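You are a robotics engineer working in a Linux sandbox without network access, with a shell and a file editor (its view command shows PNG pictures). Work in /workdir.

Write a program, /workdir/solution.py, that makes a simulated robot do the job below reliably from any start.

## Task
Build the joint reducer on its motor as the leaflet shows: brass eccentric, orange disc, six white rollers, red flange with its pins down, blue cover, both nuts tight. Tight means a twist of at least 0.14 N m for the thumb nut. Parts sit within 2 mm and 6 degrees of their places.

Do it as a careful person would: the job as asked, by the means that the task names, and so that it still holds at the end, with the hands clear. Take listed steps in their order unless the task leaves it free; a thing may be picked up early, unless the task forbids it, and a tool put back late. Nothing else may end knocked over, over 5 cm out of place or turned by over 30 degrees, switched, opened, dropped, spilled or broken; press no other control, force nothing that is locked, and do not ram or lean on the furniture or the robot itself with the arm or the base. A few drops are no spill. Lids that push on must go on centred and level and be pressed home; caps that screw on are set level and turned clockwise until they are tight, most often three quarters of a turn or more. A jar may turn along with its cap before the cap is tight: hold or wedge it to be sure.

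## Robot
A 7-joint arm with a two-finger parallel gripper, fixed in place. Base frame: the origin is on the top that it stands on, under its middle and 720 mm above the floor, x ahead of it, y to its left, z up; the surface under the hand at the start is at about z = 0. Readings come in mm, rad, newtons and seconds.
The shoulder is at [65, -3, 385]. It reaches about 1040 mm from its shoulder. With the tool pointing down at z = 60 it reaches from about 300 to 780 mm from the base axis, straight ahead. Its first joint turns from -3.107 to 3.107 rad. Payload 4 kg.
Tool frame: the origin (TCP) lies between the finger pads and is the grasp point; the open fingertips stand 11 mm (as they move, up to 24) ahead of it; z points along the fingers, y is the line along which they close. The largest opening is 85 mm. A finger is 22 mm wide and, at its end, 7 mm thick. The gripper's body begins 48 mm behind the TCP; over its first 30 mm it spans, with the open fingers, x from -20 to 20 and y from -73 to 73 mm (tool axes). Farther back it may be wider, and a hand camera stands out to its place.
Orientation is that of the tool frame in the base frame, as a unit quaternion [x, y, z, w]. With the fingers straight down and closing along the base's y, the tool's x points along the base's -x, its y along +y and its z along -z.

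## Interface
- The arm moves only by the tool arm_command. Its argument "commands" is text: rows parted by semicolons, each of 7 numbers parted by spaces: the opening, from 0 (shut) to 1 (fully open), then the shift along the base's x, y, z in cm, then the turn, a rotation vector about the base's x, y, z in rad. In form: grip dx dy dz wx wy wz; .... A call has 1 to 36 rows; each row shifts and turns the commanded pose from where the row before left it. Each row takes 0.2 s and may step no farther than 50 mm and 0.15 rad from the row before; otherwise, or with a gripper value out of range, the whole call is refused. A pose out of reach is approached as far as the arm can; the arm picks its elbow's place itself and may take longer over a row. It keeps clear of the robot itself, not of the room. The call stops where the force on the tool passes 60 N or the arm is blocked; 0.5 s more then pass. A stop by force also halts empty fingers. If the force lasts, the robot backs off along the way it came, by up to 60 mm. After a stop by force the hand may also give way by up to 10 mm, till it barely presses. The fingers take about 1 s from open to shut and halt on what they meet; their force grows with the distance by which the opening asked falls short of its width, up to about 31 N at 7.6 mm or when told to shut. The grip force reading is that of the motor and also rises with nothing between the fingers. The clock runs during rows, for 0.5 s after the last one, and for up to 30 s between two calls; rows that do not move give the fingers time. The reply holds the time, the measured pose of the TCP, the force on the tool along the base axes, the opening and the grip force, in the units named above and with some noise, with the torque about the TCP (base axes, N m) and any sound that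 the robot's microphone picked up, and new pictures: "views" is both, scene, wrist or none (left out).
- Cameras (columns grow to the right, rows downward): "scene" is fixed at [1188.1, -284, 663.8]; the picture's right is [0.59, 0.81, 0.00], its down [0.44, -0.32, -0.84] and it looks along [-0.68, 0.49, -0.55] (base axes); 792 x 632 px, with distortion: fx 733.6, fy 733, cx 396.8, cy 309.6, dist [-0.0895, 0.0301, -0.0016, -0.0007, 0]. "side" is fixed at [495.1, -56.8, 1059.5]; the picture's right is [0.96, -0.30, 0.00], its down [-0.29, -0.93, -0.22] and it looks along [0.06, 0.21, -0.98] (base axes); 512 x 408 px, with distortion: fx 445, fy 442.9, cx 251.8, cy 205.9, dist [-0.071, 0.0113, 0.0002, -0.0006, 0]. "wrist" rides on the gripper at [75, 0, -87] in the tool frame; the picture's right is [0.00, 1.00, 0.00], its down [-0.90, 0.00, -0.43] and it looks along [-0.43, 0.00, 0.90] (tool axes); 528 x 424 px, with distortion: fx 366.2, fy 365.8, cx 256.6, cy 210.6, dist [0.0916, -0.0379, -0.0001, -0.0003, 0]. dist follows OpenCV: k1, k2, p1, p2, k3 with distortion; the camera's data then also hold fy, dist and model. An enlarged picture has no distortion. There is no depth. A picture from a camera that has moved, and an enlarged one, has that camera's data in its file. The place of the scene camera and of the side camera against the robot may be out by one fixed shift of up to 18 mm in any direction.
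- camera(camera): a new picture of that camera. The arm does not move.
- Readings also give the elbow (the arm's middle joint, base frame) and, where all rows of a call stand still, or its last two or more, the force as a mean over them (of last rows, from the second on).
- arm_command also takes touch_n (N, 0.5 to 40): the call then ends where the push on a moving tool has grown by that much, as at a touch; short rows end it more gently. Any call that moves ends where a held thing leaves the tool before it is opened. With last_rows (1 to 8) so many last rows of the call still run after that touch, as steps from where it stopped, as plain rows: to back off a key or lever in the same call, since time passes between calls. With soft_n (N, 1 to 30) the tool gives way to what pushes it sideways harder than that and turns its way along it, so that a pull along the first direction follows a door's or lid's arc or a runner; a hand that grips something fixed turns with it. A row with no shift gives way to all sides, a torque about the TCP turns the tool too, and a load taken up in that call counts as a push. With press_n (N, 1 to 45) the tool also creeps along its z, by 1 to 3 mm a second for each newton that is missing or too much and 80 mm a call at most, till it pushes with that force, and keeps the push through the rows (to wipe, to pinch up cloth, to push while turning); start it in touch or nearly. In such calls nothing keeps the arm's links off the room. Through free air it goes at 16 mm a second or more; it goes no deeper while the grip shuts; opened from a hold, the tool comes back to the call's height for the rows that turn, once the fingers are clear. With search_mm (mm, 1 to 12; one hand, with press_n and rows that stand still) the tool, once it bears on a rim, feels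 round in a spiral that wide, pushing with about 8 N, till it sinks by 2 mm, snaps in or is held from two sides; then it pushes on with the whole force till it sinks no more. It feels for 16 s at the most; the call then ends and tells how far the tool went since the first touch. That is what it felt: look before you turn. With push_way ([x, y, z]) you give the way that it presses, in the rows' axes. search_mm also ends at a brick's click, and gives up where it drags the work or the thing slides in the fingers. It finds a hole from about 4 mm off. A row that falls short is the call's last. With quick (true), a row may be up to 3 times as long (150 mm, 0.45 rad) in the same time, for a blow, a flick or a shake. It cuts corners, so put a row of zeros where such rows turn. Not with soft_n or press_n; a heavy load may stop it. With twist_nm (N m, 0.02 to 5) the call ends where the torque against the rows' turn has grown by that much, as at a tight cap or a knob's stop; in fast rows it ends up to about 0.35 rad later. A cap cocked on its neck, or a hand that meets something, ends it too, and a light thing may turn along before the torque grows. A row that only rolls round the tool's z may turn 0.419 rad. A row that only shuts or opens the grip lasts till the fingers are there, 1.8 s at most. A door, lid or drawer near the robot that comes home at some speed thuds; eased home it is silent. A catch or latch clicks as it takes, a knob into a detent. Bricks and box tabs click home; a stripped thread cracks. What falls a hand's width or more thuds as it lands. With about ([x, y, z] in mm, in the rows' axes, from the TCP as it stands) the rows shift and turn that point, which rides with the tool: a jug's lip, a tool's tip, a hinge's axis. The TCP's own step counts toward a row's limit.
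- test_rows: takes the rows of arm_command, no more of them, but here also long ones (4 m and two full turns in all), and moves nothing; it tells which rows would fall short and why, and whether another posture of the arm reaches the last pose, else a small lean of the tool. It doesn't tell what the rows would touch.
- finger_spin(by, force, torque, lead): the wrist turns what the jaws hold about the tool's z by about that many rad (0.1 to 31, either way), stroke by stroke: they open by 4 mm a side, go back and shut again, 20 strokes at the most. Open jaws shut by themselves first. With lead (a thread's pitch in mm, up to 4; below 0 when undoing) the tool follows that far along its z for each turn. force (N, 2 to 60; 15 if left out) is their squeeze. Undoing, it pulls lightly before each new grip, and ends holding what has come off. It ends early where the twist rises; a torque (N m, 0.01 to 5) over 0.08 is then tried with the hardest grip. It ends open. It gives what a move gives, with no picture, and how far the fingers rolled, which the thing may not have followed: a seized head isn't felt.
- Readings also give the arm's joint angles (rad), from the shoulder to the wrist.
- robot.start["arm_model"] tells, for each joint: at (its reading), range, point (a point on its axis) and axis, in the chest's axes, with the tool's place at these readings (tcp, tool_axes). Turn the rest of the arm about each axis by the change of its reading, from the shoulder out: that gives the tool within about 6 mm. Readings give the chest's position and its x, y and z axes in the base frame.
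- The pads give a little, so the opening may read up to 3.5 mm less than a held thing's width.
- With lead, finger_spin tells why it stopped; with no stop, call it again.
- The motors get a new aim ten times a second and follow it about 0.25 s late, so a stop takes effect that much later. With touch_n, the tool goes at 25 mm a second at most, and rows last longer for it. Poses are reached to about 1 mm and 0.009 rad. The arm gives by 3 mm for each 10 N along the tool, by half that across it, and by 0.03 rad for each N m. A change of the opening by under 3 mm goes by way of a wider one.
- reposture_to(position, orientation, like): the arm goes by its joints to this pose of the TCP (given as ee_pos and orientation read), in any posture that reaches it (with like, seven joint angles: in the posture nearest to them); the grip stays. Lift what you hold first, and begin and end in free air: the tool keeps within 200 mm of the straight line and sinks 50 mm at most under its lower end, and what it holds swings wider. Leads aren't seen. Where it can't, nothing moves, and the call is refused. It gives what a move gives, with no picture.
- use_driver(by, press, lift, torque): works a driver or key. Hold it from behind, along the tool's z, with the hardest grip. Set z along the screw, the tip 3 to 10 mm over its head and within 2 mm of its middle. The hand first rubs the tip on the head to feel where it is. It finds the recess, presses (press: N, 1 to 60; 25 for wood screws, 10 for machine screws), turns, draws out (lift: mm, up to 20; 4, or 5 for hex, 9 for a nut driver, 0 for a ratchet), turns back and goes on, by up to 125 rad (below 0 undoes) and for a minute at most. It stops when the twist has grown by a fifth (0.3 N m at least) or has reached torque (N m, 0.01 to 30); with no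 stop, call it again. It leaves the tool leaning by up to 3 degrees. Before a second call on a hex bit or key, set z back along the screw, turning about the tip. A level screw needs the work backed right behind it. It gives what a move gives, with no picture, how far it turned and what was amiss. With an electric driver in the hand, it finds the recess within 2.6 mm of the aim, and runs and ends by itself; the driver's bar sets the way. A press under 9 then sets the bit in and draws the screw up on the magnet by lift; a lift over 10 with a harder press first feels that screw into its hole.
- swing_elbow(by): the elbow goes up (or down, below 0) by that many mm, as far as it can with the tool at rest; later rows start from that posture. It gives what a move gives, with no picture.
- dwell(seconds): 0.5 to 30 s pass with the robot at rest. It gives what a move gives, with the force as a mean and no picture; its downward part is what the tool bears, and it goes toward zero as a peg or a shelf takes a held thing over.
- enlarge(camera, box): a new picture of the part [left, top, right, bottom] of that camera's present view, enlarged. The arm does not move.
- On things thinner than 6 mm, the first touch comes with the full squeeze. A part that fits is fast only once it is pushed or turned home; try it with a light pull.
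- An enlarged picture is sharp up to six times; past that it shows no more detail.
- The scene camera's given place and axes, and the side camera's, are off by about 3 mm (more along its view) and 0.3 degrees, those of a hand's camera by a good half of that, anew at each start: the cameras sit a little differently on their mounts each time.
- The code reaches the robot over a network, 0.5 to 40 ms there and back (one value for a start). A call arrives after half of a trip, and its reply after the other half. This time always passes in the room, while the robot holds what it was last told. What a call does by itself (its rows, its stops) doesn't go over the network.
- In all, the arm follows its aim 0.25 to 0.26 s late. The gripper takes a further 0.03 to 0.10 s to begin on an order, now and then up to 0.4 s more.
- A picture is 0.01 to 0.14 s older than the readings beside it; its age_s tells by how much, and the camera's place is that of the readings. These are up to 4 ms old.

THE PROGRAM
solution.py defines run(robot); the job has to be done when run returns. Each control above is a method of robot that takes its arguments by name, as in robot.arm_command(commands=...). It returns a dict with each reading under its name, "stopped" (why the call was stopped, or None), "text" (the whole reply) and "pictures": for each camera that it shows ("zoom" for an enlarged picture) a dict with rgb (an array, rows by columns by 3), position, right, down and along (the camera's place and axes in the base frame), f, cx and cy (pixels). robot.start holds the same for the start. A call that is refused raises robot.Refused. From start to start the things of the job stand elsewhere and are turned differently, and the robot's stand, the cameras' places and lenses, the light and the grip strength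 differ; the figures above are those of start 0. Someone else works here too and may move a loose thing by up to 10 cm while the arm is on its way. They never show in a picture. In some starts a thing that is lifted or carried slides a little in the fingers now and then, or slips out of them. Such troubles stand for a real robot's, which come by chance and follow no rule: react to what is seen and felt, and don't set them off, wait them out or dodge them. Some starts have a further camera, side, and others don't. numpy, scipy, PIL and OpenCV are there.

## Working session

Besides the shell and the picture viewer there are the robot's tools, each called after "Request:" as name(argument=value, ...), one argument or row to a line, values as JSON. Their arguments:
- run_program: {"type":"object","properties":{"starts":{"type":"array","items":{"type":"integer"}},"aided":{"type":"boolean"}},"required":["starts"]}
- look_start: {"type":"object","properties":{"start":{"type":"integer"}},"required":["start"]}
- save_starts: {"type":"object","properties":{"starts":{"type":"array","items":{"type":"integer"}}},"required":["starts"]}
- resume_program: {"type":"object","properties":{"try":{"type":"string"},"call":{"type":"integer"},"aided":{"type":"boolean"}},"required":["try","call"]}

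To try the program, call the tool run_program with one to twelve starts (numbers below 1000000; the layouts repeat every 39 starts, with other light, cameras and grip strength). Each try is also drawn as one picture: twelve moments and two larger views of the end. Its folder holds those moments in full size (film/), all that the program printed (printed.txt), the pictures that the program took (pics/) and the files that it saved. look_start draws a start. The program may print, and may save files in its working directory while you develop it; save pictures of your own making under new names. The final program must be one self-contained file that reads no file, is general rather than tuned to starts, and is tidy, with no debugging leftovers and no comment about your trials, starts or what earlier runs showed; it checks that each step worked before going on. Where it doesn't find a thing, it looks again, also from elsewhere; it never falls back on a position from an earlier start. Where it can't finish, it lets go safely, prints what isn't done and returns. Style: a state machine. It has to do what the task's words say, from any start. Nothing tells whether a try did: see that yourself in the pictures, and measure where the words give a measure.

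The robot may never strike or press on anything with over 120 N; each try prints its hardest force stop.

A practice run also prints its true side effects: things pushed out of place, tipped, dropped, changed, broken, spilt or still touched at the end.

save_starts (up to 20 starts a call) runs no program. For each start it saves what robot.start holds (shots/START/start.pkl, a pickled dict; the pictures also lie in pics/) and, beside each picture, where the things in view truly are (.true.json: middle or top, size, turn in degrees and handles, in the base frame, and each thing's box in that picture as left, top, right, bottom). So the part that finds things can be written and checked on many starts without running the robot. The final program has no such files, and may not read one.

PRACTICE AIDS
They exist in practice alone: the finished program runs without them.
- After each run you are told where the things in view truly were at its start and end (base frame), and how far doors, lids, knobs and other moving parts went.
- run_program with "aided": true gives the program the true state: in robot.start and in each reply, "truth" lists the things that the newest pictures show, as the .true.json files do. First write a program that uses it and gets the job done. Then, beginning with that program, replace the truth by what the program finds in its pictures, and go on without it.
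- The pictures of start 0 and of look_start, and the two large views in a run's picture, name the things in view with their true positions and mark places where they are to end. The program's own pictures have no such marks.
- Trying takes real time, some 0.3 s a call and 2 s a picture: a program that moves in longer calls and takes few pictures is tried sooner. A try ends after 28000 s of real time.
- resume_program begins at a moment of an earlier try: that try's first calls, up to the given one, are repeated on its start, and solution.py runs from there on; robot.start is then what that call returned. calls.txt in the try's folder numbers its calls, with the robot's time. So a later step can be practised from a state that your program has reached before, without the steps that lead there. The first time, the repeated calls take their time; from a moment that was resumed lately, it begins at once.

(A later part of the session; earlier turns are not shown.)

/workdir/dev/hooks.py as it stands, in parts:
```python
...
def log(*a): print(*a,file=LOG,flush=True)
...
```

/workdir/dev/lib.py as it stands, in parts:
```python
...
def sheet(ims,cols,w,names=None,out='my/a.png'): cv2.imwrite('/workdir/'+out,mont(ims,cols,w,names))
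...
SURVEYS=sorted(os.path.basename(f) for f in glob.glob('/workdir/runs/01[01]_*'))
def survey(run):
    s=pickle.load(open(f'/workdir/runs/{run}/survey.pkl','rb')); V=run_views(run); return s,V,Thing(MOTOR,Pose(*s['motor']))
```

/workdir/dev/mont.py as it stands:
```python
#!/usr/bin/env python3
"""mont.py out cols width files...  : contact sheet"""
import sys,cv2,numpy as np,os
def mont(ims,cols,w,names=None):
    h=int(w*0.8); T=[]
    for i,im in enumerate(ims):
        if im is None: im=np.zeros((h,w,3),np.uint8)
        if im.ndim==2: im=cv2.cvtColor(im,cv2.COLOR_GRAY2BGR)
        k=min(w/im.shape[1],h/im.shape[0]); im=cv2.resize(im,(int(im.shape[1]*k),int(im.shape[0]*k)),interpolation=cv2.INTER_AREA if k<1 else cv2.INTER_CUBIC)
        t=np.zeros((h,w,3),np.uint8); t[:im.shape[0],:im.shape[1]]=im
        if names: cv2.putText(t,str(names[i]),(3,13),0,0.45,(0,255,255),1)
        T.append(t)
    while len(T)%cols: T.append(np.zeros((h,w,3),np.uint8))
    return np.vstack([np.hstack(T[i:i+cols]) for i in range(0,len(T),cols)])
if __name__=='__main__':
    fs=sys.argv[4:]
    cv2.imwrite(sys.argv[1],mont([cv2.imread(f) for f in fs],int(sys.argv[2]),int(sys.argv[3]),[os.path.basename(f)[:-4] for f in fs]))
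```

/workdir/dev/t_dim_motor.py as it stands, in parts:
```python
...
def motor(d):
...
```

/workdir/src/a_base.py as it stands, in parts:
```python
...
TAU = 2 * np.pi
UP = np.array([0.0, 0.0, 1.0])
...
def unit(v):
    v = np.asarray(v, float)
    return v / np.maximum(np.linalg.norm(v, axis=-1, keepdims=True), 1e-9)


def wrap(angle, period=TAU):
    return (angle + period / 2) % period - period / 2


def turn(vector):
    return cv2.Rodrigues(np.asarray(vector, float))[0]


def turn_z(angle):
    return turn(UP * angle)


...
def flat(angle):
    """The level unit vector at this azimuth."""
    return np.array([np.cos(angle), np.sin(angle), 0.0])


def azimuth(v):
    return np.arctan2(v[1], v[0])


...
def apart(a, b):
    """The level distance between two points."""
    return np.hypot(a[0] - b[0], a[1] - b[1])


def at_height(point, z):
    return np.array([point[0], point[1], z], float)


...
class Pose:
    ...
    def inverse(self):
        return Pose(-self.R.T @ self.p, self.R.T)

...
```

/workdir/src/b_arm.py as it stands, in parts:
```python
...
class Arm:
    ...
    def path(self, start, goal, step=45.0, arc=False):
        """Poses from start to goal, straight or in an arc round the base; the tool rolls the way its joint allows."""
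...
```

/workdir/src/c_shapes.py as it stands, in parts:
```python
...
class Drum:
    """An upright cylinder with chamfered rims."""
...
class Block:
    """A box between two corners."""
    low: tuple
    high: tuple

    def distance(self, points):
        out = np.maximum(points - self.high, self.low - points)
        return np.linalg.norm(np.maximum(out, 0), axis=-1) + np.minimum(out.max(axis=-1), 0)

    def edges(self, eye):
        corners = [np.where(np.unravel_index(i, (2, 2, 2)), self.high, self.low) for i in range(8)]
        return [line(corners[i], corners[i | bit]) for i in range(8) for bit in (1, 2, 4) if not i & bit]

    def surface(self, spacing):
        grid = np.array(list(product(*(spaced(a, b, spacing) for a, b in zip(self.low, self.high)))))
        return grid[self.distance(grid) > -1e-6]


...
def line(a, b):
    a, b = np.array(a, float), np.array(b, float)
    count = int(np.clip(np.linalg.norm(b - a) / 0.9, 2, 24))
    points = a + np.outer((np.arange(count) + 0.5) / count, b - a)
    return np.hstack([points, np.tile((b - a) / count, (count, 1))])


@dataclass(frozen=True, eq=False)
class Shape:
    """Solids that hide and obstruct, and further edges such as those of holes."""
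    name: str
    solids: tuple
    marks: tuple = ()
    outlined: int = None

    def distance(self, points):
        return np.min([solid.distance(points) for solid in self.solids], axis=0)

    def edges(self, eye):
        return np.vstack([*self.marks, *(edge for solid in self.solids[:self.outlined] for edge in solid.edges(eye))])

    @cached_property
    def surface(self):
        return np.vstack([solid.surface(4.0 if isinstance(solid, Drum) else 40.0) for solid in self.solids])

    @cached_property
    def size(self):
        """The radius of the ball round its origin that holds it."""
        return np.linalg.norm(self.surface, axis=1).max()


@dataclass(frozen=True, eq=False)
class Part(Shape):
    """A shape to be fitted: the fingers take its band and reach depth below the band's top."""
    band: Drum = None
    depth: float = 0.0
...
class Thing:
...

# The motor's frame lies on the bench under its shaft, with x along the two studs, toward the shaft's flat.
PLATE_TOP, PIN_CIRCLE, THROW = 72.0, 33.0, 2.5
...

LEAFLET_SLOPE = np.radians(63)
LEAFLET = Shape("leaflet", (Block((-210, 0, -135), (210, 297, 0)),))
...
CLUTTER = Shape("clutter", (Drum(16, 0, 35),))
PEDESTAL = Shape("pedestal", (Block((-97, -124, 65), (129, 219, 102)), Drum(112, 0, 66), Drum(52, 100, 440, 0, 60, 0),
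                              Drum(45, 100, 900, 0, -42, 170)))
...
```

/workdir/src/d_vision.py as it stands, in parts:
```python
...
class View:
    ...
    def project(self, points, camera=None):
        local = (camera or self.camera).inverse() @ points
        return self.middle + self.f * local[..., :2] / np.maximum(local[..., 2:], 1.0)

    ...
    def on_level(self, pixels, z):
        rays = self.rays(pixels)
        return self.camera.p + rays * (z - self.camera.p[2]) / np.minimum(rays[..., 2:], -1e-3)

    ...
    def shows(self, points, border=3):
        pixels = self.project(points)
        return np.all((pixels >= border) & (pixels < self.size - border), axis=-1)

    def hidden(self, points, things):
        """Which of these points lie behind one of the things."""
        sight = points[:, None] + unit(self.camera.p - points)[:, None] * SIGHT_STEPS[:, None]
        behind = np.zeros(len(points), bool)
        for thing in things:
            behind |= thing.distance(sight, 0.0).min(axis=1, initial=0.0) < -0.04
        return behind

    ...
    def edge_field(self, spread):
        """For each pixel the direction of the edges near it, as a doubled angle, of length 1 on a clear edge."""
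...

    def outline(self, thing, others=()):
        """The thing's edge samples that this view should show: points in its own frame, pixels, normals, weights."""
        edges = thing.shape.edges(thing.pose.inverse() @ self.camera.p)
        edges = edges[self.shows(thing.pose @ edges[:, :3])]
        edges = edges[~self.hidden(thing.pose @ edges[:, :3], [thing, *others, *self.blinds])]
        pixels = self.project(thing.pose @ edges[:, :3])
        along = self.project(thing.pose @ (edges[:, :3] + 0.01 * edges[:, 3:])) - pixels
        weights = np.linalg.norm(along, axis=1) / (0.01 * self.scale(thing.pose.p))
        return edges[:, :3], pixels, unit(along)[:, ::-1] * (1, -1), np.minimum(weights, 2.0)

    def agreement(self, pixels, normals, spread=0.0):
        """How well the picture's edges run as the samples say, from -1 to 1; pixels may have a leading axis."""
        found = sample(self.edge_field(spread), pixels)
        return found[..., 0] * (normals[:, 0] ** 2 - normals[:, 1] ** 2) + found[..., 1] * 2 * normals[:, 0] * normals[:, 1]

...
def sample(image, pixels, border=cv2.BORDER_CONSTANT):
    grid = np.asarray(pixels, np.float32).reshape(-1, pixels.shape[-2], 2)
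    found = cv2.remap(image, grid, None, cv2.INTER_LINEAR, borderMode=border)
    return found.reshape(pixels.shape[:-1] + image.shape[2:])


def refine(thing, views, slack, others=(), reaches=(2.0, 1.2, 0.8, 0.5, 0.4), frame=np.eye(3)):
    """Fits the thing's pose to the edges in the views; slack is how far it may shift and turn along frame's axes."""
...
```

View /workdir/my/a.png

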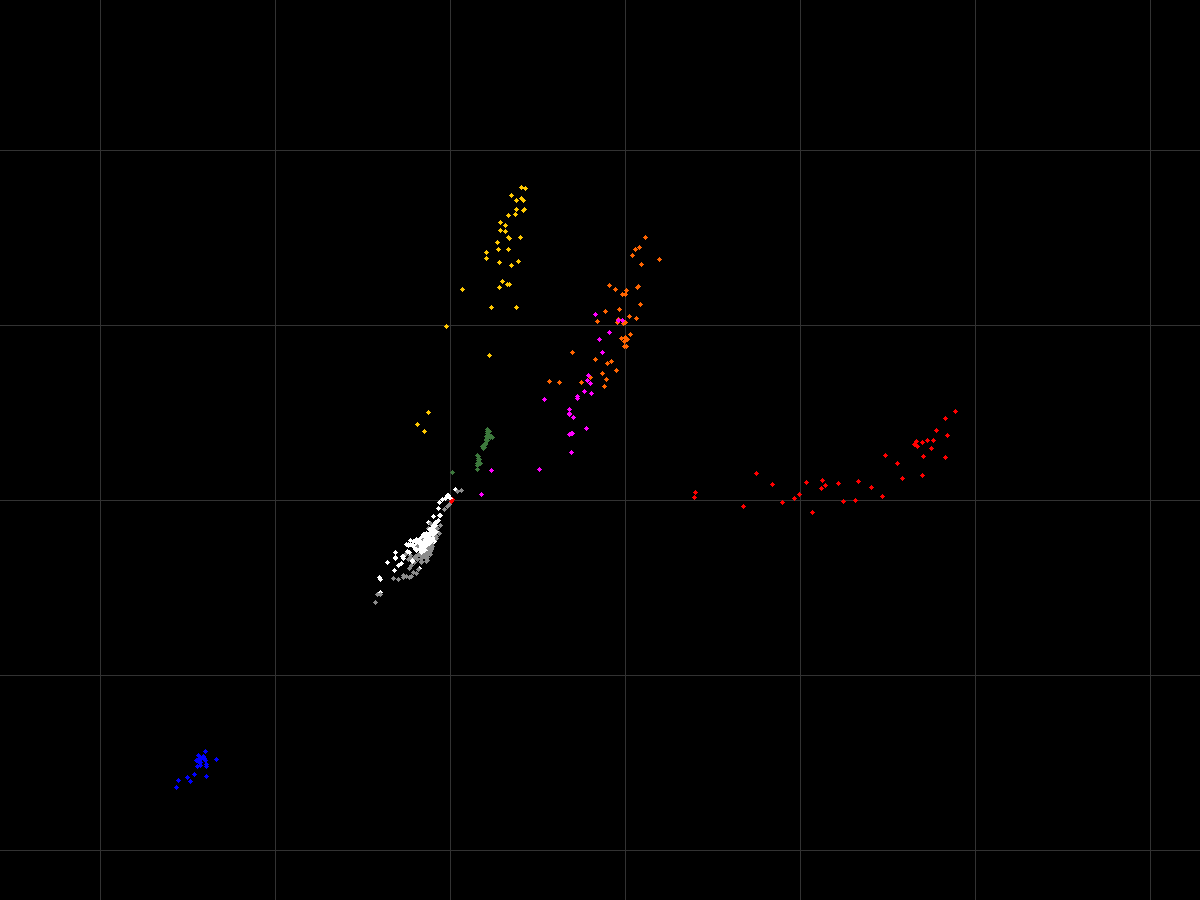

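```bash
cd /workdir && python3 - <<'E'
s=open('src/c_shapes.py').read()
s=s.replace('''    """A box between two corners."""
    low: tuple
    high: tuple

    def distance(self, points):
        out =''','''    """A box between two corners, tilted about x."""
    low: tuple
    high: tuple
    tilt: float = 0.0

    def distance(self, points):
        if self.tilt:
            points = points @ turn([self.tilt, 0, 0])
        out =''')
s=s.replace('''        return grid[self.distance(grid) > -1e-6]''','''        grid = grid @ turn([-self.tilt, 0, 0])
        return grid[self.distance(grid) > -1e-6]''')
a=s.index('LEAFLET_SLOPE ='); b=s.index('PEDESTAL = ')
s=s[:a]+'''# A leaflet's frame lies at the middle of its lower edge; the space behind it counts as taken.
BOARD_TOP, LEAFLET_SLOPE = 9.0, np.radians(63)
LEAFLET = Shape("leaflet", (Block((-210, 0, -135), (210, 297, 0), LEAFLET_SLOPE), Block((-450, 230, 0), (450, 400, 700))),
                polygon(np.array([(-210, 0, 0), (210, 0, 0), (210, 297, 0), (-210, 297, 0)]) @ turn([-LEAFLET_SLOPE, 0, 0])), 0)
PEG_BOARD = Shape("peg board", (Block((-58, -70, 0), (58, 70, BOARD_TOP)),))
DISC_HOLDER = Shape("disc holder", (Block((-38, -70, 0), (38, 70, BOARD_TOP)), Drum(12, 0, 17, 0, 0, 31), Drum(12, 0, 17, 0, 0, -31)),
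                    outlined=1)
CLUTTER = Shape("clutter", (Drum(16, 0, 35),))
'''+s[b:]
s=s.replace('''@dataclass(frozen=True, eq=False)
class Shape:''','''def polygon(corners):
    return tuple(line(a, b) for a, b in zip(corners, np.roll(corners, -1, axis=0)))


@dataclass(frozen=True, eq=False)
class Shape:''')
open('src/c_shapes.py','w').write(s)
s=open('src/d_vision.py').read()
s=s.replace('''        return found[..., 0] * (normals[:, 0] ** 2 - normals[:, 1] ** 2) + found[..., 1] * 2 * normals[:, 0] * normals[:, 1]''','''        x, y = normals[..., 0], normals[..., 1]
        return found[..., 0] * (x * x - y * y) + found[..., 1] * 2 * x * y''')
s=s.replace('''    def outline(self, thing, others=()):''','''    @cached_property
    def tint(self):
        """For each pixel its redness and yellowness, against the picture's commonest colour."""
        tint = -np.diff(np.log(np.maximum(self.smooth - 16, 1)), axis=2)
        return tint - np.median(tint[::4, ::4], axis=(0, 1))

    @cached_property
    def segments(self):
        """The straight edges, in brightness or in colour, as pairs of pixels."""
        images = (self.rgb.mean(axis=2), 128 + 250 * cv2.GaussianBlur(self.tint.sum(axis=2), (0, 0), 1.0))
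        found = [cv2.createLineSegmentDetector().detect(np.uint8(np.clip(image, 0, 255)))[0] for image in images]
        return np.vstack([np.zeros((0, 2, 2))] + [lines.reshape(-1, 2, 2) for lines in found if lines is not None])

    def outline(self, thing, others=()):''')
open('src/d_vision.py','w').write(s)
E
cat >> src/e_find.py <<'E'


def find_oblongs(shape, corners, views, known, count):
    """Up to count things of this shape, tried with each (corner, edge's azimuth) at the end of a straight edge."""
    poses = []
    for view in views:
        ends = view.on_level(view.segments, corners[0][0][2])
        ends = ends[np.linalg.norm(ends[:, 0] - ends[:, 1], axis=1) > 40]
        for a, b in ends[~view.hidden(ends.mean(axis=1) + 3 * UP, known + view.blinds)]:
            for (start, end), (corner, direction) in product(((a, b), (b, a)), corners):
                turned = turn_z(azimuth(end - start) - direction)
                poses.append(Pose(start - turned @ corner, turned))
    if not poses:
        return []
    edges = shape.edges(1000 * UP)
    edges = edges[edges[:, 2] >= corners[0][0][2] - 0.1]
    points, ahead = (np.array([pose @ (edges[:, :3] + k * unit(edges[:, 3:])) for pose in poses]) for k in (0, 1))
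    support, shown = np.zeros(len(poses)), np.full(len(poses), 25.0)
    for view in views:
        pixels, inside = view.project(points), view.shows(points)
        normals = unit(view.project(ahead) - pixels)[..., ::-1] * (1, -1)
        support += (view.agreement(pixels, normals, 2.0) * inside).sum(axis=1)
        shown += inside.sum(axis=1)
    found, ranking = [], np.argsort(-support / shown)
    for k in ranking[:12 * count]:
        found.append(refine(Thing(shape, poses[k]), views, (3, 3, 0, 0, 0, 0.03), known, reaches=(4, 2.5, 1.5, 1.0)))
    chosen = []
    for thing in sorted(found, key=lambda thing: -thing.score):
        if all(apart(thing.pose.p, other.pose.p) > 300 for other in chosen):
            chosen.append(thing)
    return chosen[:count]
E
cat > dev/t_fix.py <<'E'
from lib import *
for r in SURVEYS:
    s,V,m=survey(r); vs=[V[n] for n in s['survey']]; t0=time.time()
    known=[m,Thing(PEDESTAL,Pose(np.zeros(3)))]
    L=find_oblongs(LEAFLET,[((-210,0,0),0),((210,0,0),np.pi)],vs,known,3); t1=time.time()
    o=[]
    T=[t for t in s['truth'] if 'leaflet' in t['name'] or 'holder' in t['name']]
    def cmp(th,off):
        c=th.pose@[0,off,0]; t=min(T,key=lambda t:apart(t['centre'],c)); d=turn_z(-np.radians(t['yaw']))@(c-t['centre'])
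        return f"{th.shape.name[:4]} {th.score:.2f} "+(f"[{d[0]:.1f} {d[1]:.1f} {np.degrees(wrap(th.pose.yaw-np.radians(t['yaw']),np.pi)):.1f}]" if np.hypot(*d[:2])<50 else f"@{(m.pose.inverse()@c)[:2].round()}")
    o+=[cmp(t,96.5) for t in L]
    known+=[t for t in L if t.score>.4]
    for sh in (PEG_BOARD,DISC_HOLDER):
        x,y,z=sh.solids[0].high
        B=find_oblongs(sh,[((-x,-y,z),0),((-x,-y,z),np.pi/2),((x,-y,z),np.pi),((x,-y,z),np.pi/2)],vs,known,1); known+=B
        o+=[cmp(t,0) for t in B]
    print(r[4:],'; '.join(o),f'{t1-t0:.0f}s {time.time()-t1:.0f}s',flush=True)
E
python3 dev/t_fix.py
```

```text
start0 leaf 0.80 @[ 481. -395.]; leaf 0.79 @[ -20. -560.]; leaf 0.70 @[-536.  -14.]; peg  0.80 [0.5 -1.0 0.1]; disc 0.78 [-0.7 -1.2 0.5] 10s 29s
start27 leaf 0.70 @[ 527. -325.]; leaf 0.68 [-0.8 1.3 -0.1]; leaf 0.59 @[132. 455.]; peg  0.78 [0.6 0.5 0.0]; disc 0.76 [-0.4 1.1 -0.3] 12s 28s
start10 leaf 0.77 @[ 474. -399.]; leaf 0.75 @[-536.  -41.]; leaf 0.74 @[   5. -556.]; peg  0.76 [1.5 0.2 0.2]; disc 0.77 [1.1 -0.8 0.1] 7s 20s
start2 leaf 0.79 @[   5. -559.]; leaf 0.70 @[-536.  -62.]; leaf 0.69 @[353. 156.]; peg  0.83 [2.6 -1.0 0.3]; disc 0.72 [0.8 -0.5 0.1] 8s 25s
start20 leaf 0.80 @[ -84. -381.]; leaf 0.77 @[ 227. -382.]; leaf 0.70 @[-535.  -16.]; peg  0.77 [0.4 -0.4 0.0]; disc 0.74 [-0.1 -1.0 -0.2] 11s 26s
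start24 leaf 0.80 @[ 484. -393.]; leaf 0.76 @[ -80. -607.]; leaf 0.67 @[-536.  -28.]; peg  0.75 [-0.1 -0.7 0.1]; disc 0.76 [0.2 -0.9 0.2] 11s 27s
start25 leaf 0.73 @[-535.  -49.]; leaf 0.71 @[ -13. -548.]; leaf 0.60 @[ 58. 455.]; peg  0.73 [-0.6 -0.9 -0.3]; disc 0.72 [-0.5 -1.1 0.5] 9s 25s
start26 leaf 0.76 @[535.  66.]; leaf 0.72 @[-354. -158.]; leaf 0.66 @[-11. 525.]; peg  0.85 [-0.6 -0.6 0.0]; disc 0.77 [-0.8 -0.2 -0.1] 8s 18s
start3 leaf 0.75 @[-536.  -40.]; leaf 0.71 @[  -9. -563.]; leaf 0.71 @[-476.  262.]; peg  0.77 [1.5 -0.2 0.1]; disc 0.69 [1.9 1.5 -0.5] 10s 22s
start32 leaf 0.67 @[-350. -156.]; leaf 0.58 @[ 17. 571.]; leaf 0.52 @[ 625. -133.]; peg  0.46 @[-390.  355.]; disc 0.65 @[-517.   17.] 9s 7s
start36 leaf 0.80 @[ 479. -397.]; leaf 0.66 @[-535.  -17.]; leaf 0.65 [0.6 0.2 -0.3]; peg  0.76 [-0.7 0.1 0.0]; disc 0.72 [-0.5 -0.2 0.2] 6s 15s
start5 leaf 0.82 @[581.  24.]; leaf 0.69 [-0.8 0.2 0.0]; leaf 0.65 @[-102. -456.]; peg  0.73 [-0.8 -0.7 0.4]; disc 0.69 [-0.6 -0.9 0.5] 5s 15s
start6 leaf 0.77 @[535.  -3.]; leaf 0.62 @[ -91. -456.]; leaf 0.59 @[-16. 540.]; peg  0.73 [-0.7 -0.6 0.0]; disc 0.78 [-0.6 -0.8 0.0] 7s 17s
start9 leaf 0.81 @[ 477. -398.]; leaf 0.81 @[ -12. -539.]; leaf 0.76 @[-535.   19.]; peg  0.74 [-1.4 -0.7 0.0]; disc 0.76 [-1.7 -0.5 0.6] 6s 15s
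```

```bash
cd /workdir && python3 - <<'E'
s=open('src/e_find.py').read()
a=s.index("    support, shown = np.zeros(len(poses))")
s=s[:a]+'''    lengthwise = abs(unit(edges[:, 3:])[:, 0]) > 0.9
    groups = np.column_stack([lengthwise, ~lengthwise]).astype(float)
    support, shown = 0.0, 8.0
    for view in views:
        pixels, inside = view.project(points), view.shows(points)
        normals = unit(view.project(ahead) - pixels)[..., ::-1] * (1, -1)
        support, shown = support + (view.agreement(pixels, normals, 2.0) * inside) @ groups, shown + inside @ groups
    scores, found = (support / shown).min(axis=1), []
    for k in np.argsort(-scores):
        if len(found) == count or scores[k] < 0.2:
            break
        if all(apart(poses[k].p, other.pose.p) > 380 for other in found):
            found.append(refine(Thing(shape, poses[k]), views, (3, 3, 0, 0, 0, 0.03), known, reaches=(4, 2.5, 1.5, 1.0)))
            found[-1].rough = scores[k]
    return found
'''
open('src/e_find.py','w').write(s)
E
sed -i 's/{th.score:.2f} /{th.rough:.2f} {th.score:.2f} /' dev/t_fix.py; python3 dev/t_fix.py
```

```text
start0 leaf 0.41 0.66 [0.5 -0.8 -0.4]; leaf 0.40 0.80 @[ 481. -395.]; leaf 0.36 0.50 @[-343.  -15.]; peg  0.62 0.80 [0.5 -1.0 0.1]; disc 0.33 0.45 [-12.3 30.5 -89.9] 3s 2s
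start27 leaf 0.51 0.68 [-0.9 1.1 -0.0]; leaf 0.41 0.70 @[ 527. -325.]; leaf 0.34 0.38 @[-417.   95.]; peg  0.61 0.78 [0.6 0.5 0.0]; disc 0.65 0.76 [-0.4 1.1 -0.3] 3s 4s
start10 leaf 0.52 0.60 [0.9 2.0 0.4]; leaf 0.37 0.77 @[ 474. -399.]; leaf 0.34 0.45 @[-341.  -37.]; peg  0.64 0.76 [1.5 0.2 0.2]; disc 0.50 0.47 @[514. -17.] 3s 2s
start2 leaf 0.51 0.63 [0.7 -0.5 -0.1]; leaf 0.49 0.69 @[353. 156.]; leaf 0.38 0.56 @[-21. 264.]; peg  0.35 0.44 [-19.3 -0.8 0.0]; disc 0.60 0.74 [0.7 -0.8 -0.0] 3s 2s
start20 leaf 0.51 0.77 @[ 227. -382.]; leaf 0.23 0.56 @[ 642. -330.]; leaf 0.22 0.35 @[ -79. -321.]; peg  0.61 0.77 [0.4 -0.4 0.0]; disc 0.58 0.74 [-0.1 -1.0 -0.2] 3s 3s
start24 leaf 0.53 0.56 [-0.8 0.1 0.0]; leaf 0.35 0.80 @[ 484. -393.]; peg  0.59 0.75 [-0.1 -0.6 0.1]; disc 0.63 0.76 [0.2 -0.9 0.2] 3s 3s
start25 leaf 0.50 0.61 [-1.4 0.9 0.5]; leaf 0.41 0.48 @[-342.  -29.]; leaf 0.32 0.60 @[ 475. -402.]; peg  0.58 0.73 [-0.5 -0.9 -0.3]; disc 0.61 0.77 [-0.2 -1.2 0.4] 3s 3s
start26 leaf 0.64 0.72 @[-354. -158.]; leaf 0.40 0.58 [-0.3 0.2 -0.2]; leaf 0.33 0.51 @[ 341. -252.]; peg  0.57 0.85 [-0.6 -0.6 0.0]; disc 0.35 0.49 @[-389.  265.] 3s 2s
start3 leaf 0.54 0.59 @[354. 157.]; leaf 0.45 0.52 [2.3 1.0 -0.2]; leaf 0.44 0.56 @[-29. 263.]; peg  0.36 0.28 @[-365.  296.]; disc 0.37 0.46 @[ 391. -266.] 3s 1s
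start32 leaf 0.46 0.66 @[-354. -157.]; leaf 0.30 0.33 [0.4 2.2 -0.0]; peg  0.40 0.46 @[-390.  355.]; disc 0.33 0.36 [0.9 0.9 0.5] 2s 1s
start36 leaf 0.48 0.65 [0.5 0.2 -0.3]; leaf 0.40 0.23 @[-341.  317.]; leaf 0.39 0.80 @[ 479. -397.]; peg  0.60 0.76 [-0.7 0.1 0.0]; disc 0.62 0.72 [-0.5 -0.2 0.2] 3s 3s
start5 leaf 0.49 0.68 [-0.8 0.3 0.0]; leaf 0.28 0.47 @[316. 391.]; peg  0.60 0.74 [-0.8 -0.6 0.5]; disc 0.57 0.61 [-0.4 -0.8 0.4] 3s 3s
start6 leaf 0.38 0.51 [0.1 0.0 0.4]; leaf 0.31 0.27 @[ 340. -345.]; leaf 0.28 0.76 @[-483.  394.]; peg  0.55 0.73 [-0.7 -0.6 0.0]; disc 0.61 0.78 [-0.6 -0.8 0.1] 3s 4s
start9 leaf 0.51 0.59 [-1.8 -0.2 -0.0]; leaf 0.43 0.81 @[ 477. -398.]; leaf 0.31 0.51 @[-343. -102.]; peg  0.62 0.74 [-1.4 -0.7 0.0]; disc 0.47 0.77 @[477. 293.] 3s 2s
```

```bash
cd /workdir && python3 - <<'E'
import sys; sys.path.insert(0,'/workdir/dev')
from lib import *
ims=[]
for r,name in(('010_start0','reducer'),('010_start0','mainboard'),('011_start5','reducer'),('011_start36','reducer')):
    s,V,m=survey(r); t=[t for t in s['truth'] if name in t['name'] and 'leaf' in t['name']][0]; yaw=np.radians(t['yaw'])
    P=Pose(at_height(t['centre'],0)+turn_z(yaw)@[0,-96.5,0],turn_z(yaw)@turn([LEAFLET_SLOPE,0,0]))
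    G=P@np.dstack([*np.meshgrid(np.arange(-230,230,.5),np.arange(317,-20,-.5)),np.zeros((674,920))])
    out=np.zeros(G.shape,np.uint8); bw=np.zeros(G.shape[:2])
    for n in s['survey']:
        v=V[n]; w=(unit(v.camera.p-G)@P.axis)*v.shows(G); out[w>bw]=sample(v.rgb,v.project(G))[w>bw]; bw=np.maximum(bw,w)
    out=out[:,:,::-1].copy()
    for x in(40,880):
        for y in (40,634): cv2.drawMarker(out,(x,y),(0,0,255),0,30)
    ims.append(out)
sheet(ims,2,920)
E
```

```text
(no output)
```

View /workdir/my/a.png

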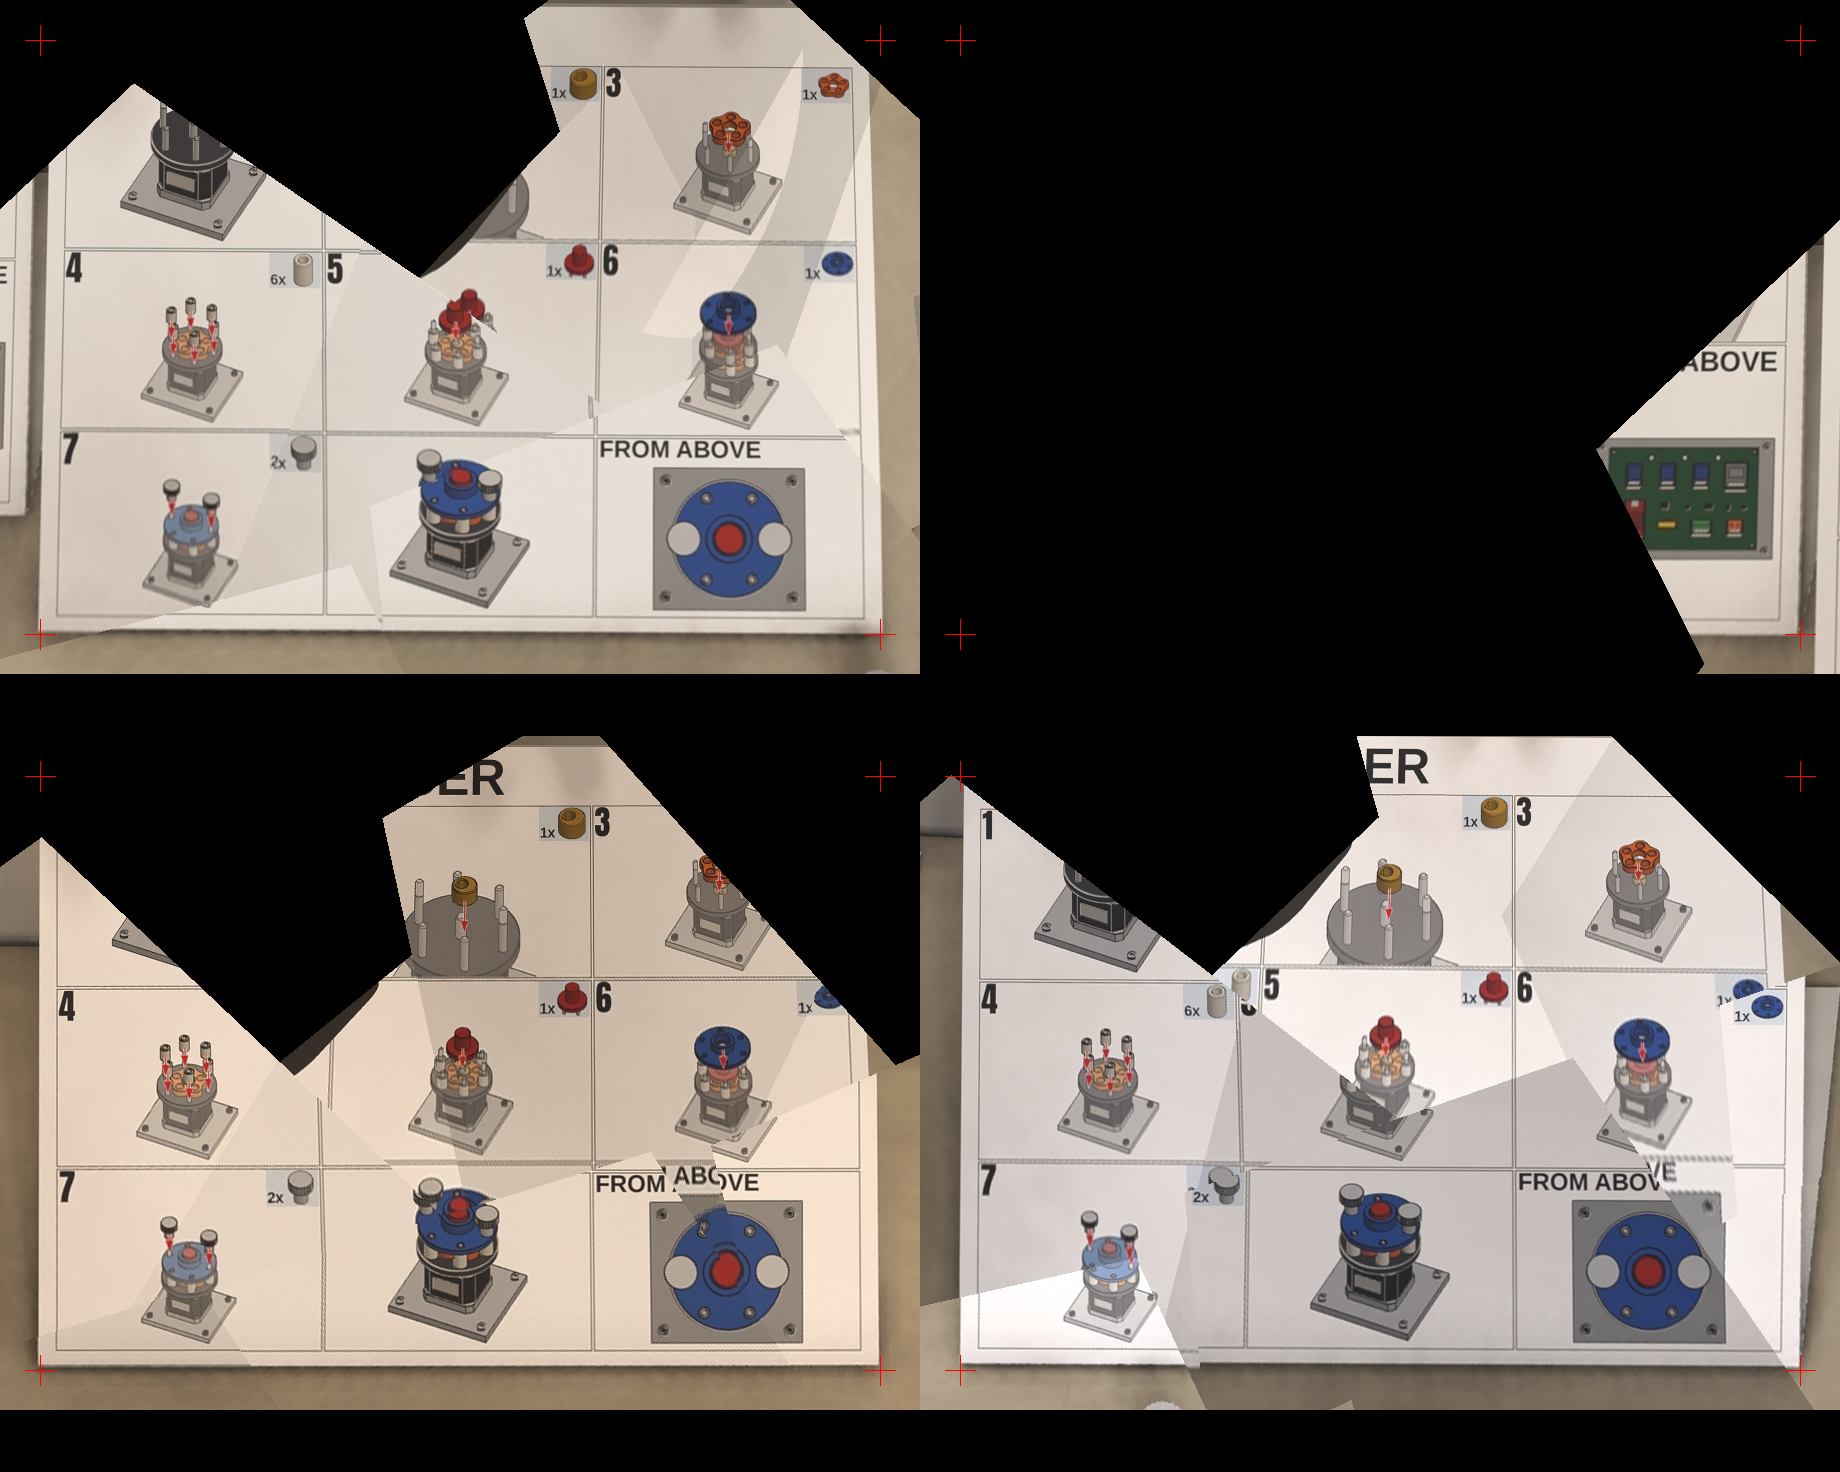

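```bash
cd /workdir && python3 - <<'E'
import sys; sys.path.insert(0,'/workdir/dev')
from lib import *
D=[]
for r in('010_start0','011_start5','011_start36','011_start9','011_start25'):
    s,V,m=survey(r); t=[t for t in s['truth'] if 'reducer leaf' in t['name']][0]; yaw=np.radians(t['yaw'])
    D.append((Pose(at_height(t['centre'],0)+turn_z(yaw)@[0,-96.5,0],turn_z(yaw)),[V[n] for n in s['survey']]))
def make(sl,z0,L,ins):
    T=Pose(UP*z0,turn([np.radians(sl),0,0]))
    return Shape('l',(Block((-1,0,-1),(1,1,0)),),polygon(T@[(-210,0,0),(210,0,0),(210,L,0),(-210,L,0)])+tuple(line(*(T@ab)) for ab in([(-210+ins,ins,0),(210-ins,ins,0)],[(-210+ins,ins,0),(-210+ins,270,0)],[(210-ins,ins,0),(210-ins,270,0)])),0)
for sl in (57,58,59,60,61,62):
    for z0 in (1.5,):
        sh=make(sl,z0,(265-z0)/np.sin(np.radians(sl)),8.2)
        R=[refine(Thing(sh,P),vs,(3,3,0,0,0,.03),reaches=(3,1.5,1)) for P,vs in D]
        print(sl,z0,np.array([t.score for t in R]),np.array([(P.inverse()@t.pose.p)[1] for t,(P,_) in zip(R,D)]))
E
```

```text
57 1.5 [0.55 0.69 0.64 0.65 0.67] [-0.9   0.11  0.25 -0.83 -0.36]
58 1.5 [0.56 0.69 0.66 0.66 0.67] [-0.84  0.03  0.32 -0.71 -0.38]
59 1.5 [0.61 0.73 0.68 0.67 0.69] [-0.77  0.1   0.36 -0.7  -0.32]
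60 1.5 [0.73 0.78 0.76 0.74 0.75] [-0.66  0.21  0.47 -0.64 -0.37]
61 1.5 [0.7  0.8  0.72 0.74 0.77] [-0.55  0.44  0.55 -0.57 -0.18]
62 1.5 [0.64 0.76 0.67 0.71 0.73] [-0.47  0.42  0.64 -0.4  -0.05]
```

```bash
cd /workdir && python3 - <<'E'
s=open('src/c_shapes.py').read()
a=s.index('BOARD_TOP, LEAFLET_SLOPE'); b=s.index('PEG_BOARD = ')
s=s[:a]+'''BOARD_TOP, LEAFLET_SLOPE = 9.0, np.radians(60.4)
LEAFLET = Shape("leaflet", (Block((-210, 0, -150), (210, 305, 0.7), LEAFLET_SLOPE), Block((-450, 230, 0), (450, 400, 700))),
                (*printed_frame(210, 0, 303), *printed_frame(201.8, 8.2, 270)), 0)
'''+s[b:]
s=s.replace('''def polygon(corners):
    return tuple(line(a, b) for a, b in zip(corners, np.roll(corners, -1, axis=0)))


''','')
s=s.replace('''# The motor's frame lies''','''def printed_frame(half, low, high):
    """The lower edge and the sides of an oblong on a leaflet's face."""
    corners = Pose(1.5 * UP, turn([LEAFLET_SLOPE, 0, 0])) @ [(-half, high, 0), (-half, low, 0), (half, low, 0), (half, high, 0)]
    return [line(a, b) for a, b in zip(corners, corners[1:])]


# The motor's frame lies''')
open('src/c_shapes.py','w').write(s)
s=open('src/e_find.py').read()
s=s.replace("if all(apart(poses[k].p, other.pose.p) > 380 for other in found):","if all(thing.distance(poses[k].p[None] + 5 * UP, 50.0)[0] > 30 for thing in known + found):")
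open('src/e_find.py','w').write(s)
E
sed -i 's/known+=\[t for t in L if t.score>.4\]/known+=[t for t in L if t.rough>.33 and t.score>.55]/; s/((-210,0,0),0),((210,0,0),np.pi)/((-210,0,1.5),0),((210,0,1.5),np.pi)/' dev/t_fix.py; python3 dev/t_fix.py
```

```text
start0 leaf 0.68 0.78 [0.1 -0.7 -0.4]; leaf 0.41 0.84 [-0.7 0.1 -0.2]; leaf 0.22 0.30 @[-189. -287.]; peg  0.62 0.80 [0.5 -1.0 0.1]; disc 0.64 0.78 [-0.7 -1.2 0.5] 3s 3s
start27 leaf 0.61 0.70 [-0.3 0.3 -0.4]; leaf 0.40 0.58 @[ 530. -324.]; leaf 0.22 0.21 @[353. 157.]; peg  0.61 0.78 [0.6 0.5 0.0]; disc 0.65 0.76 [-0.4 1.1 -0.3] 4s 3s
start10 leaf 0.64 0.72 [0.8 1.4 0.3]; leaf 0.46 0.84 @[ 530. -325.]; leaf 0.33 0.65 @[-340. -371.]; peg  0.64 0.76 [1.5 0.2 0.2]; disc 0.63 0.77 [1.1 -0.8 0.1] 3s 3s
start2 leaf 0.61 0.72 [0.8 -1.5 0.3]; leaf 0.51 0.85 @[ 529. -325.]; peg  0.60 0.77 [1.8 -1.1 0.1]; disc 0.63 0.72 [0.8 -0.5 0.1] 3s 3s
start20 leaf 0.58 0.77 [0.3 -0.6 -0.3]; leaf 0.43 0.76 @[ 531. -324.]; leaf 0.38 0.61 @[-461.  262.]; peg  0.61 0.73 [0.3 -1.0 0.0] 3s 2s
start24 leaf 0.61 0.72 [-0.9 -0.3 -0.1]; leaf 0.35 0.82 @[ 530. -325.]; peg  0.59 0.75 [-0.1 -0.6 0.1]; disc 0.63 0.76 [0.2 -0.9 0.2] 3s 3s
start25 leaf 0.61 0.78 [-1.2 0.2 0.4]; leaf 0.42 0.72 [-2.1 -1.4 0.1]; leaf 0.25 0.53 @[-342.  205.]; peg  0.58 0.73 [-0.5 -0.9 -0.3]; disc 0.61 0.72 [-0.5 -1.1 0.5] 3s 3s
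start26 leaf 0.66 0.75 [-0.7 0.0 -0.2]; leaf 0.53 0.80 @[-531.  324.]; peg  0.65 0.76 [-0.8 -0.2 0.2]; disc 0.68 0.77 [-0.8 -0.2 -0.1] 3s 3s
start3 leaf 0.67 0.80 [2.1 -0.2 -0.6]; leaf 0.54 0.83 @[ 531. -324.]; peg  0.62 0.77 [1.5 -0.2 0.1]; disc 0.63 0.77 [1.4 1.1 -0.5] 3s 3s
start32 leaf 0.22 0.30 @[-532.  321.]; peg  0.40 0.46 @[-390.  355.]; disc 0.33 0.36 [0.9 0.9 0.5] 2s 2s
start36 leaf 0.63 0.77 [0.2 0.5 -0.3]; leaf 0.40 0.84 @[ 531. -324.]; leaf 0.25 0.27 @[344. -62.]; peg  0.60 0.76 [-0.7 0.1 0.0]; disc 0.62 0.72 [-0.5 -0.2 0.2] 3s 4s
start5 leaf 0.61 0.80 [-0.9 0.2 0.0]; leaf 0.28 0.81 @[-529.  323.]; leaf 0.28 0.41 @[534. -29.]; peg  0.60 0.73 [-0.8 -0.7 0.4]; disc 0.57 0.69 [-0.6 -0.9 0.5] 3s 3s
start6 leaf 0.63 0.77 [-0.4 -0.6 0.2]; leaf 0.26 0.57 [-1.9 -0.8 -0.5]; leaf 0.23 0.47 @[534. -25.]; peg  0.55 0.73 [-0.7 -0.6 0.0]; disc 0.61 0.78 [-0.6 -0.8 0.1] 3s 3s
start9 leaf 0.64 0.76 [-1.5 -0.7 -0.0]; leaf 0.45 0.81 @[ 531. -324.]; leaf 0.24 0.49 @[-535.   20.]; peg  0.62 0.74 [-1.4 -0.7 0.0]; disc 0.66 0.76 [-1.7 -0.5 0.6] 3s 3s
```

```bash
cd /workdir && python3 - <<'E'
s=open('src/e_find.py').read()
a=s.index('def find_oblongs')
s=s[:a]+'''def find_oblongs(shape, corners, views, known, count, least, suits=lambda pose: True):
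    """Up to count things of this shape, tried with each (corner, its edge's azimuth) at the end of a straight edge."""
    poses, level = [], corners[0][0][2]
    for view in views:
        ends = view.on_level(view.segments, level)
        ends = ends[np.linalg.norm(ends[:, 0] - ends[:, 1], axis=1) > 40]
        for a, b in ends[~view.hidden(ends.mean(axis=1) + 3 * UP, known + view.blinds)]:
            for (start, end), (corner, direction) in product(((a, b), (b, a)), corners):
                turned = turn_z(azimuth(end - start) - direction)
                poses.append(Pose(start - turned @ corner, turned))
    poses = list(filter(suits, poses))
    if not poses:
        return []
    edges = shape.edges(1000 * UP)
    edges = edges[edges[:, 2] >= level - 0.1]
    points, ahead = (np.array([pose @ (edges[:, :3] + k * unit(edges[:, 3:])) for pose in poses]) for k in (0, 1))
    lengthwise = abs(unit(edges[:, 3:])[:, 0]) > 0.9
    sides = np.column_stack([lengthwise, ~lengthwise]).astype(float)
    support, shown = 0.0, 8.0
    for view in views:
        pixels, inside = view.project(points), view.shows(points)
        normals = unit(view.project(ahead) - pixels)[..., ::-1] * (1, -1)
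        support, shown = support + (view.agreement(pixels, normals, 2.0) * inside) @ sides, shown + inside @ sides
    scores, found = (support / shown).min(axis=1), []
    for k in np.argsort(-scores)[:60]:
        if len(found) < count and scores[k] > least and all(
                thing.distance(poses[k].p[None] + 5 * UP, 50.0)[0] > 30 for thing in known + found):
            thing = refine(Thing(shape, poses[k]), views, (3, 3, 0, 0, 0, 0.03), known, reaches=(4, 2.5, 1.5, 1.0))
            found += [thing] * int(thing.score > 0.55)
    return found


def find_fixtures(views, motor, known):
    """The leaflets, which face the motor, and the two boards."""
    found = find_oblongs(LEAFLET, [((-210, 0, 1.5), 0), ((210, 0, 1.5), np.pi)], views, known, 2, 0.24,
                         lambda pose: (pose.inverse() @ motor.pose.p)[1] < -70)
    for board in (PEG_BOARD, DISC_HOLDER):
        x, y, z = board.solids[0].high
        corners = [((-x, -y, z), 0), ((-x, -y, z), np.pi / 2), ((x, -y, z), np.pi), ((x, -y, z), np.pi / 2)]
        found += find_oblongs(board, corners, views, known + found, 1, 0.42)
    return found


def closed_outlines(view):
    """For each pixel, how fully edges enclose it at the distance of a small part's outline."""
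    scale = view.scale(view.on_level(view.size / 2, 15.0))
    field_, shares = view.edge_field(0.5), []
    for angle in np.arange(16) * TAU / 16:
        across = field_ @ np.float32([np.cos(2 * angle), np.sin(2 * angle)])
        ends = np.round(np.outer((5.5, 14.0), flat(angle)[:2]) * scale).astype(int)
        reach = abs(ends).max()
        spoke = cv2.line(np.zeros((2 * reach + 1,) * 2, np.uint8), *(tuple(map(int, end + reach)) for end in ends), 1)
        shares.append(cv2.dilate(across, spoke, borderValue=0))
    return cv2.GaussianBlur(np.sort(shares, axis=0)[:11].mean(axis=0), (0, 0), 1.5 * scale)
'''
open('src/e_find.py','w').write(s)
E
cat > dev/t_closed.py <<'E'
from lib import *
ims=[]
for r,ks in(('010_start0',(2,12)),('011_start25',(0,1,2)),('010_start27',(0,2)),('011_start9',(0,2)),('011_start36',(1,))):
    s,V,m=survey(r)
    for k in ks:
        v=V[s['survey'][k]]; t=time.time(); c=closed_outlines(v); 
        im=v.rgb[:,:,::-1].copy(); pk=np.argwhere((c==cv2.dilate(c,np.ones((25,25))))&(c>.25))
        for y,x in pk: cv2.circle(im,(int(x),int(y)),2,(0,255,0),-1); cv2.putText(im,f'{c[y,x]*100:.0f}',(int(x)+12,int(y)),0,.5,(255,0,255),2)
        ims.append(im)
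print(time.time()-t)
sheet(ims,4,500)
E
python3 dev/t_closed.py
```

```text
0.09159445762634277
```

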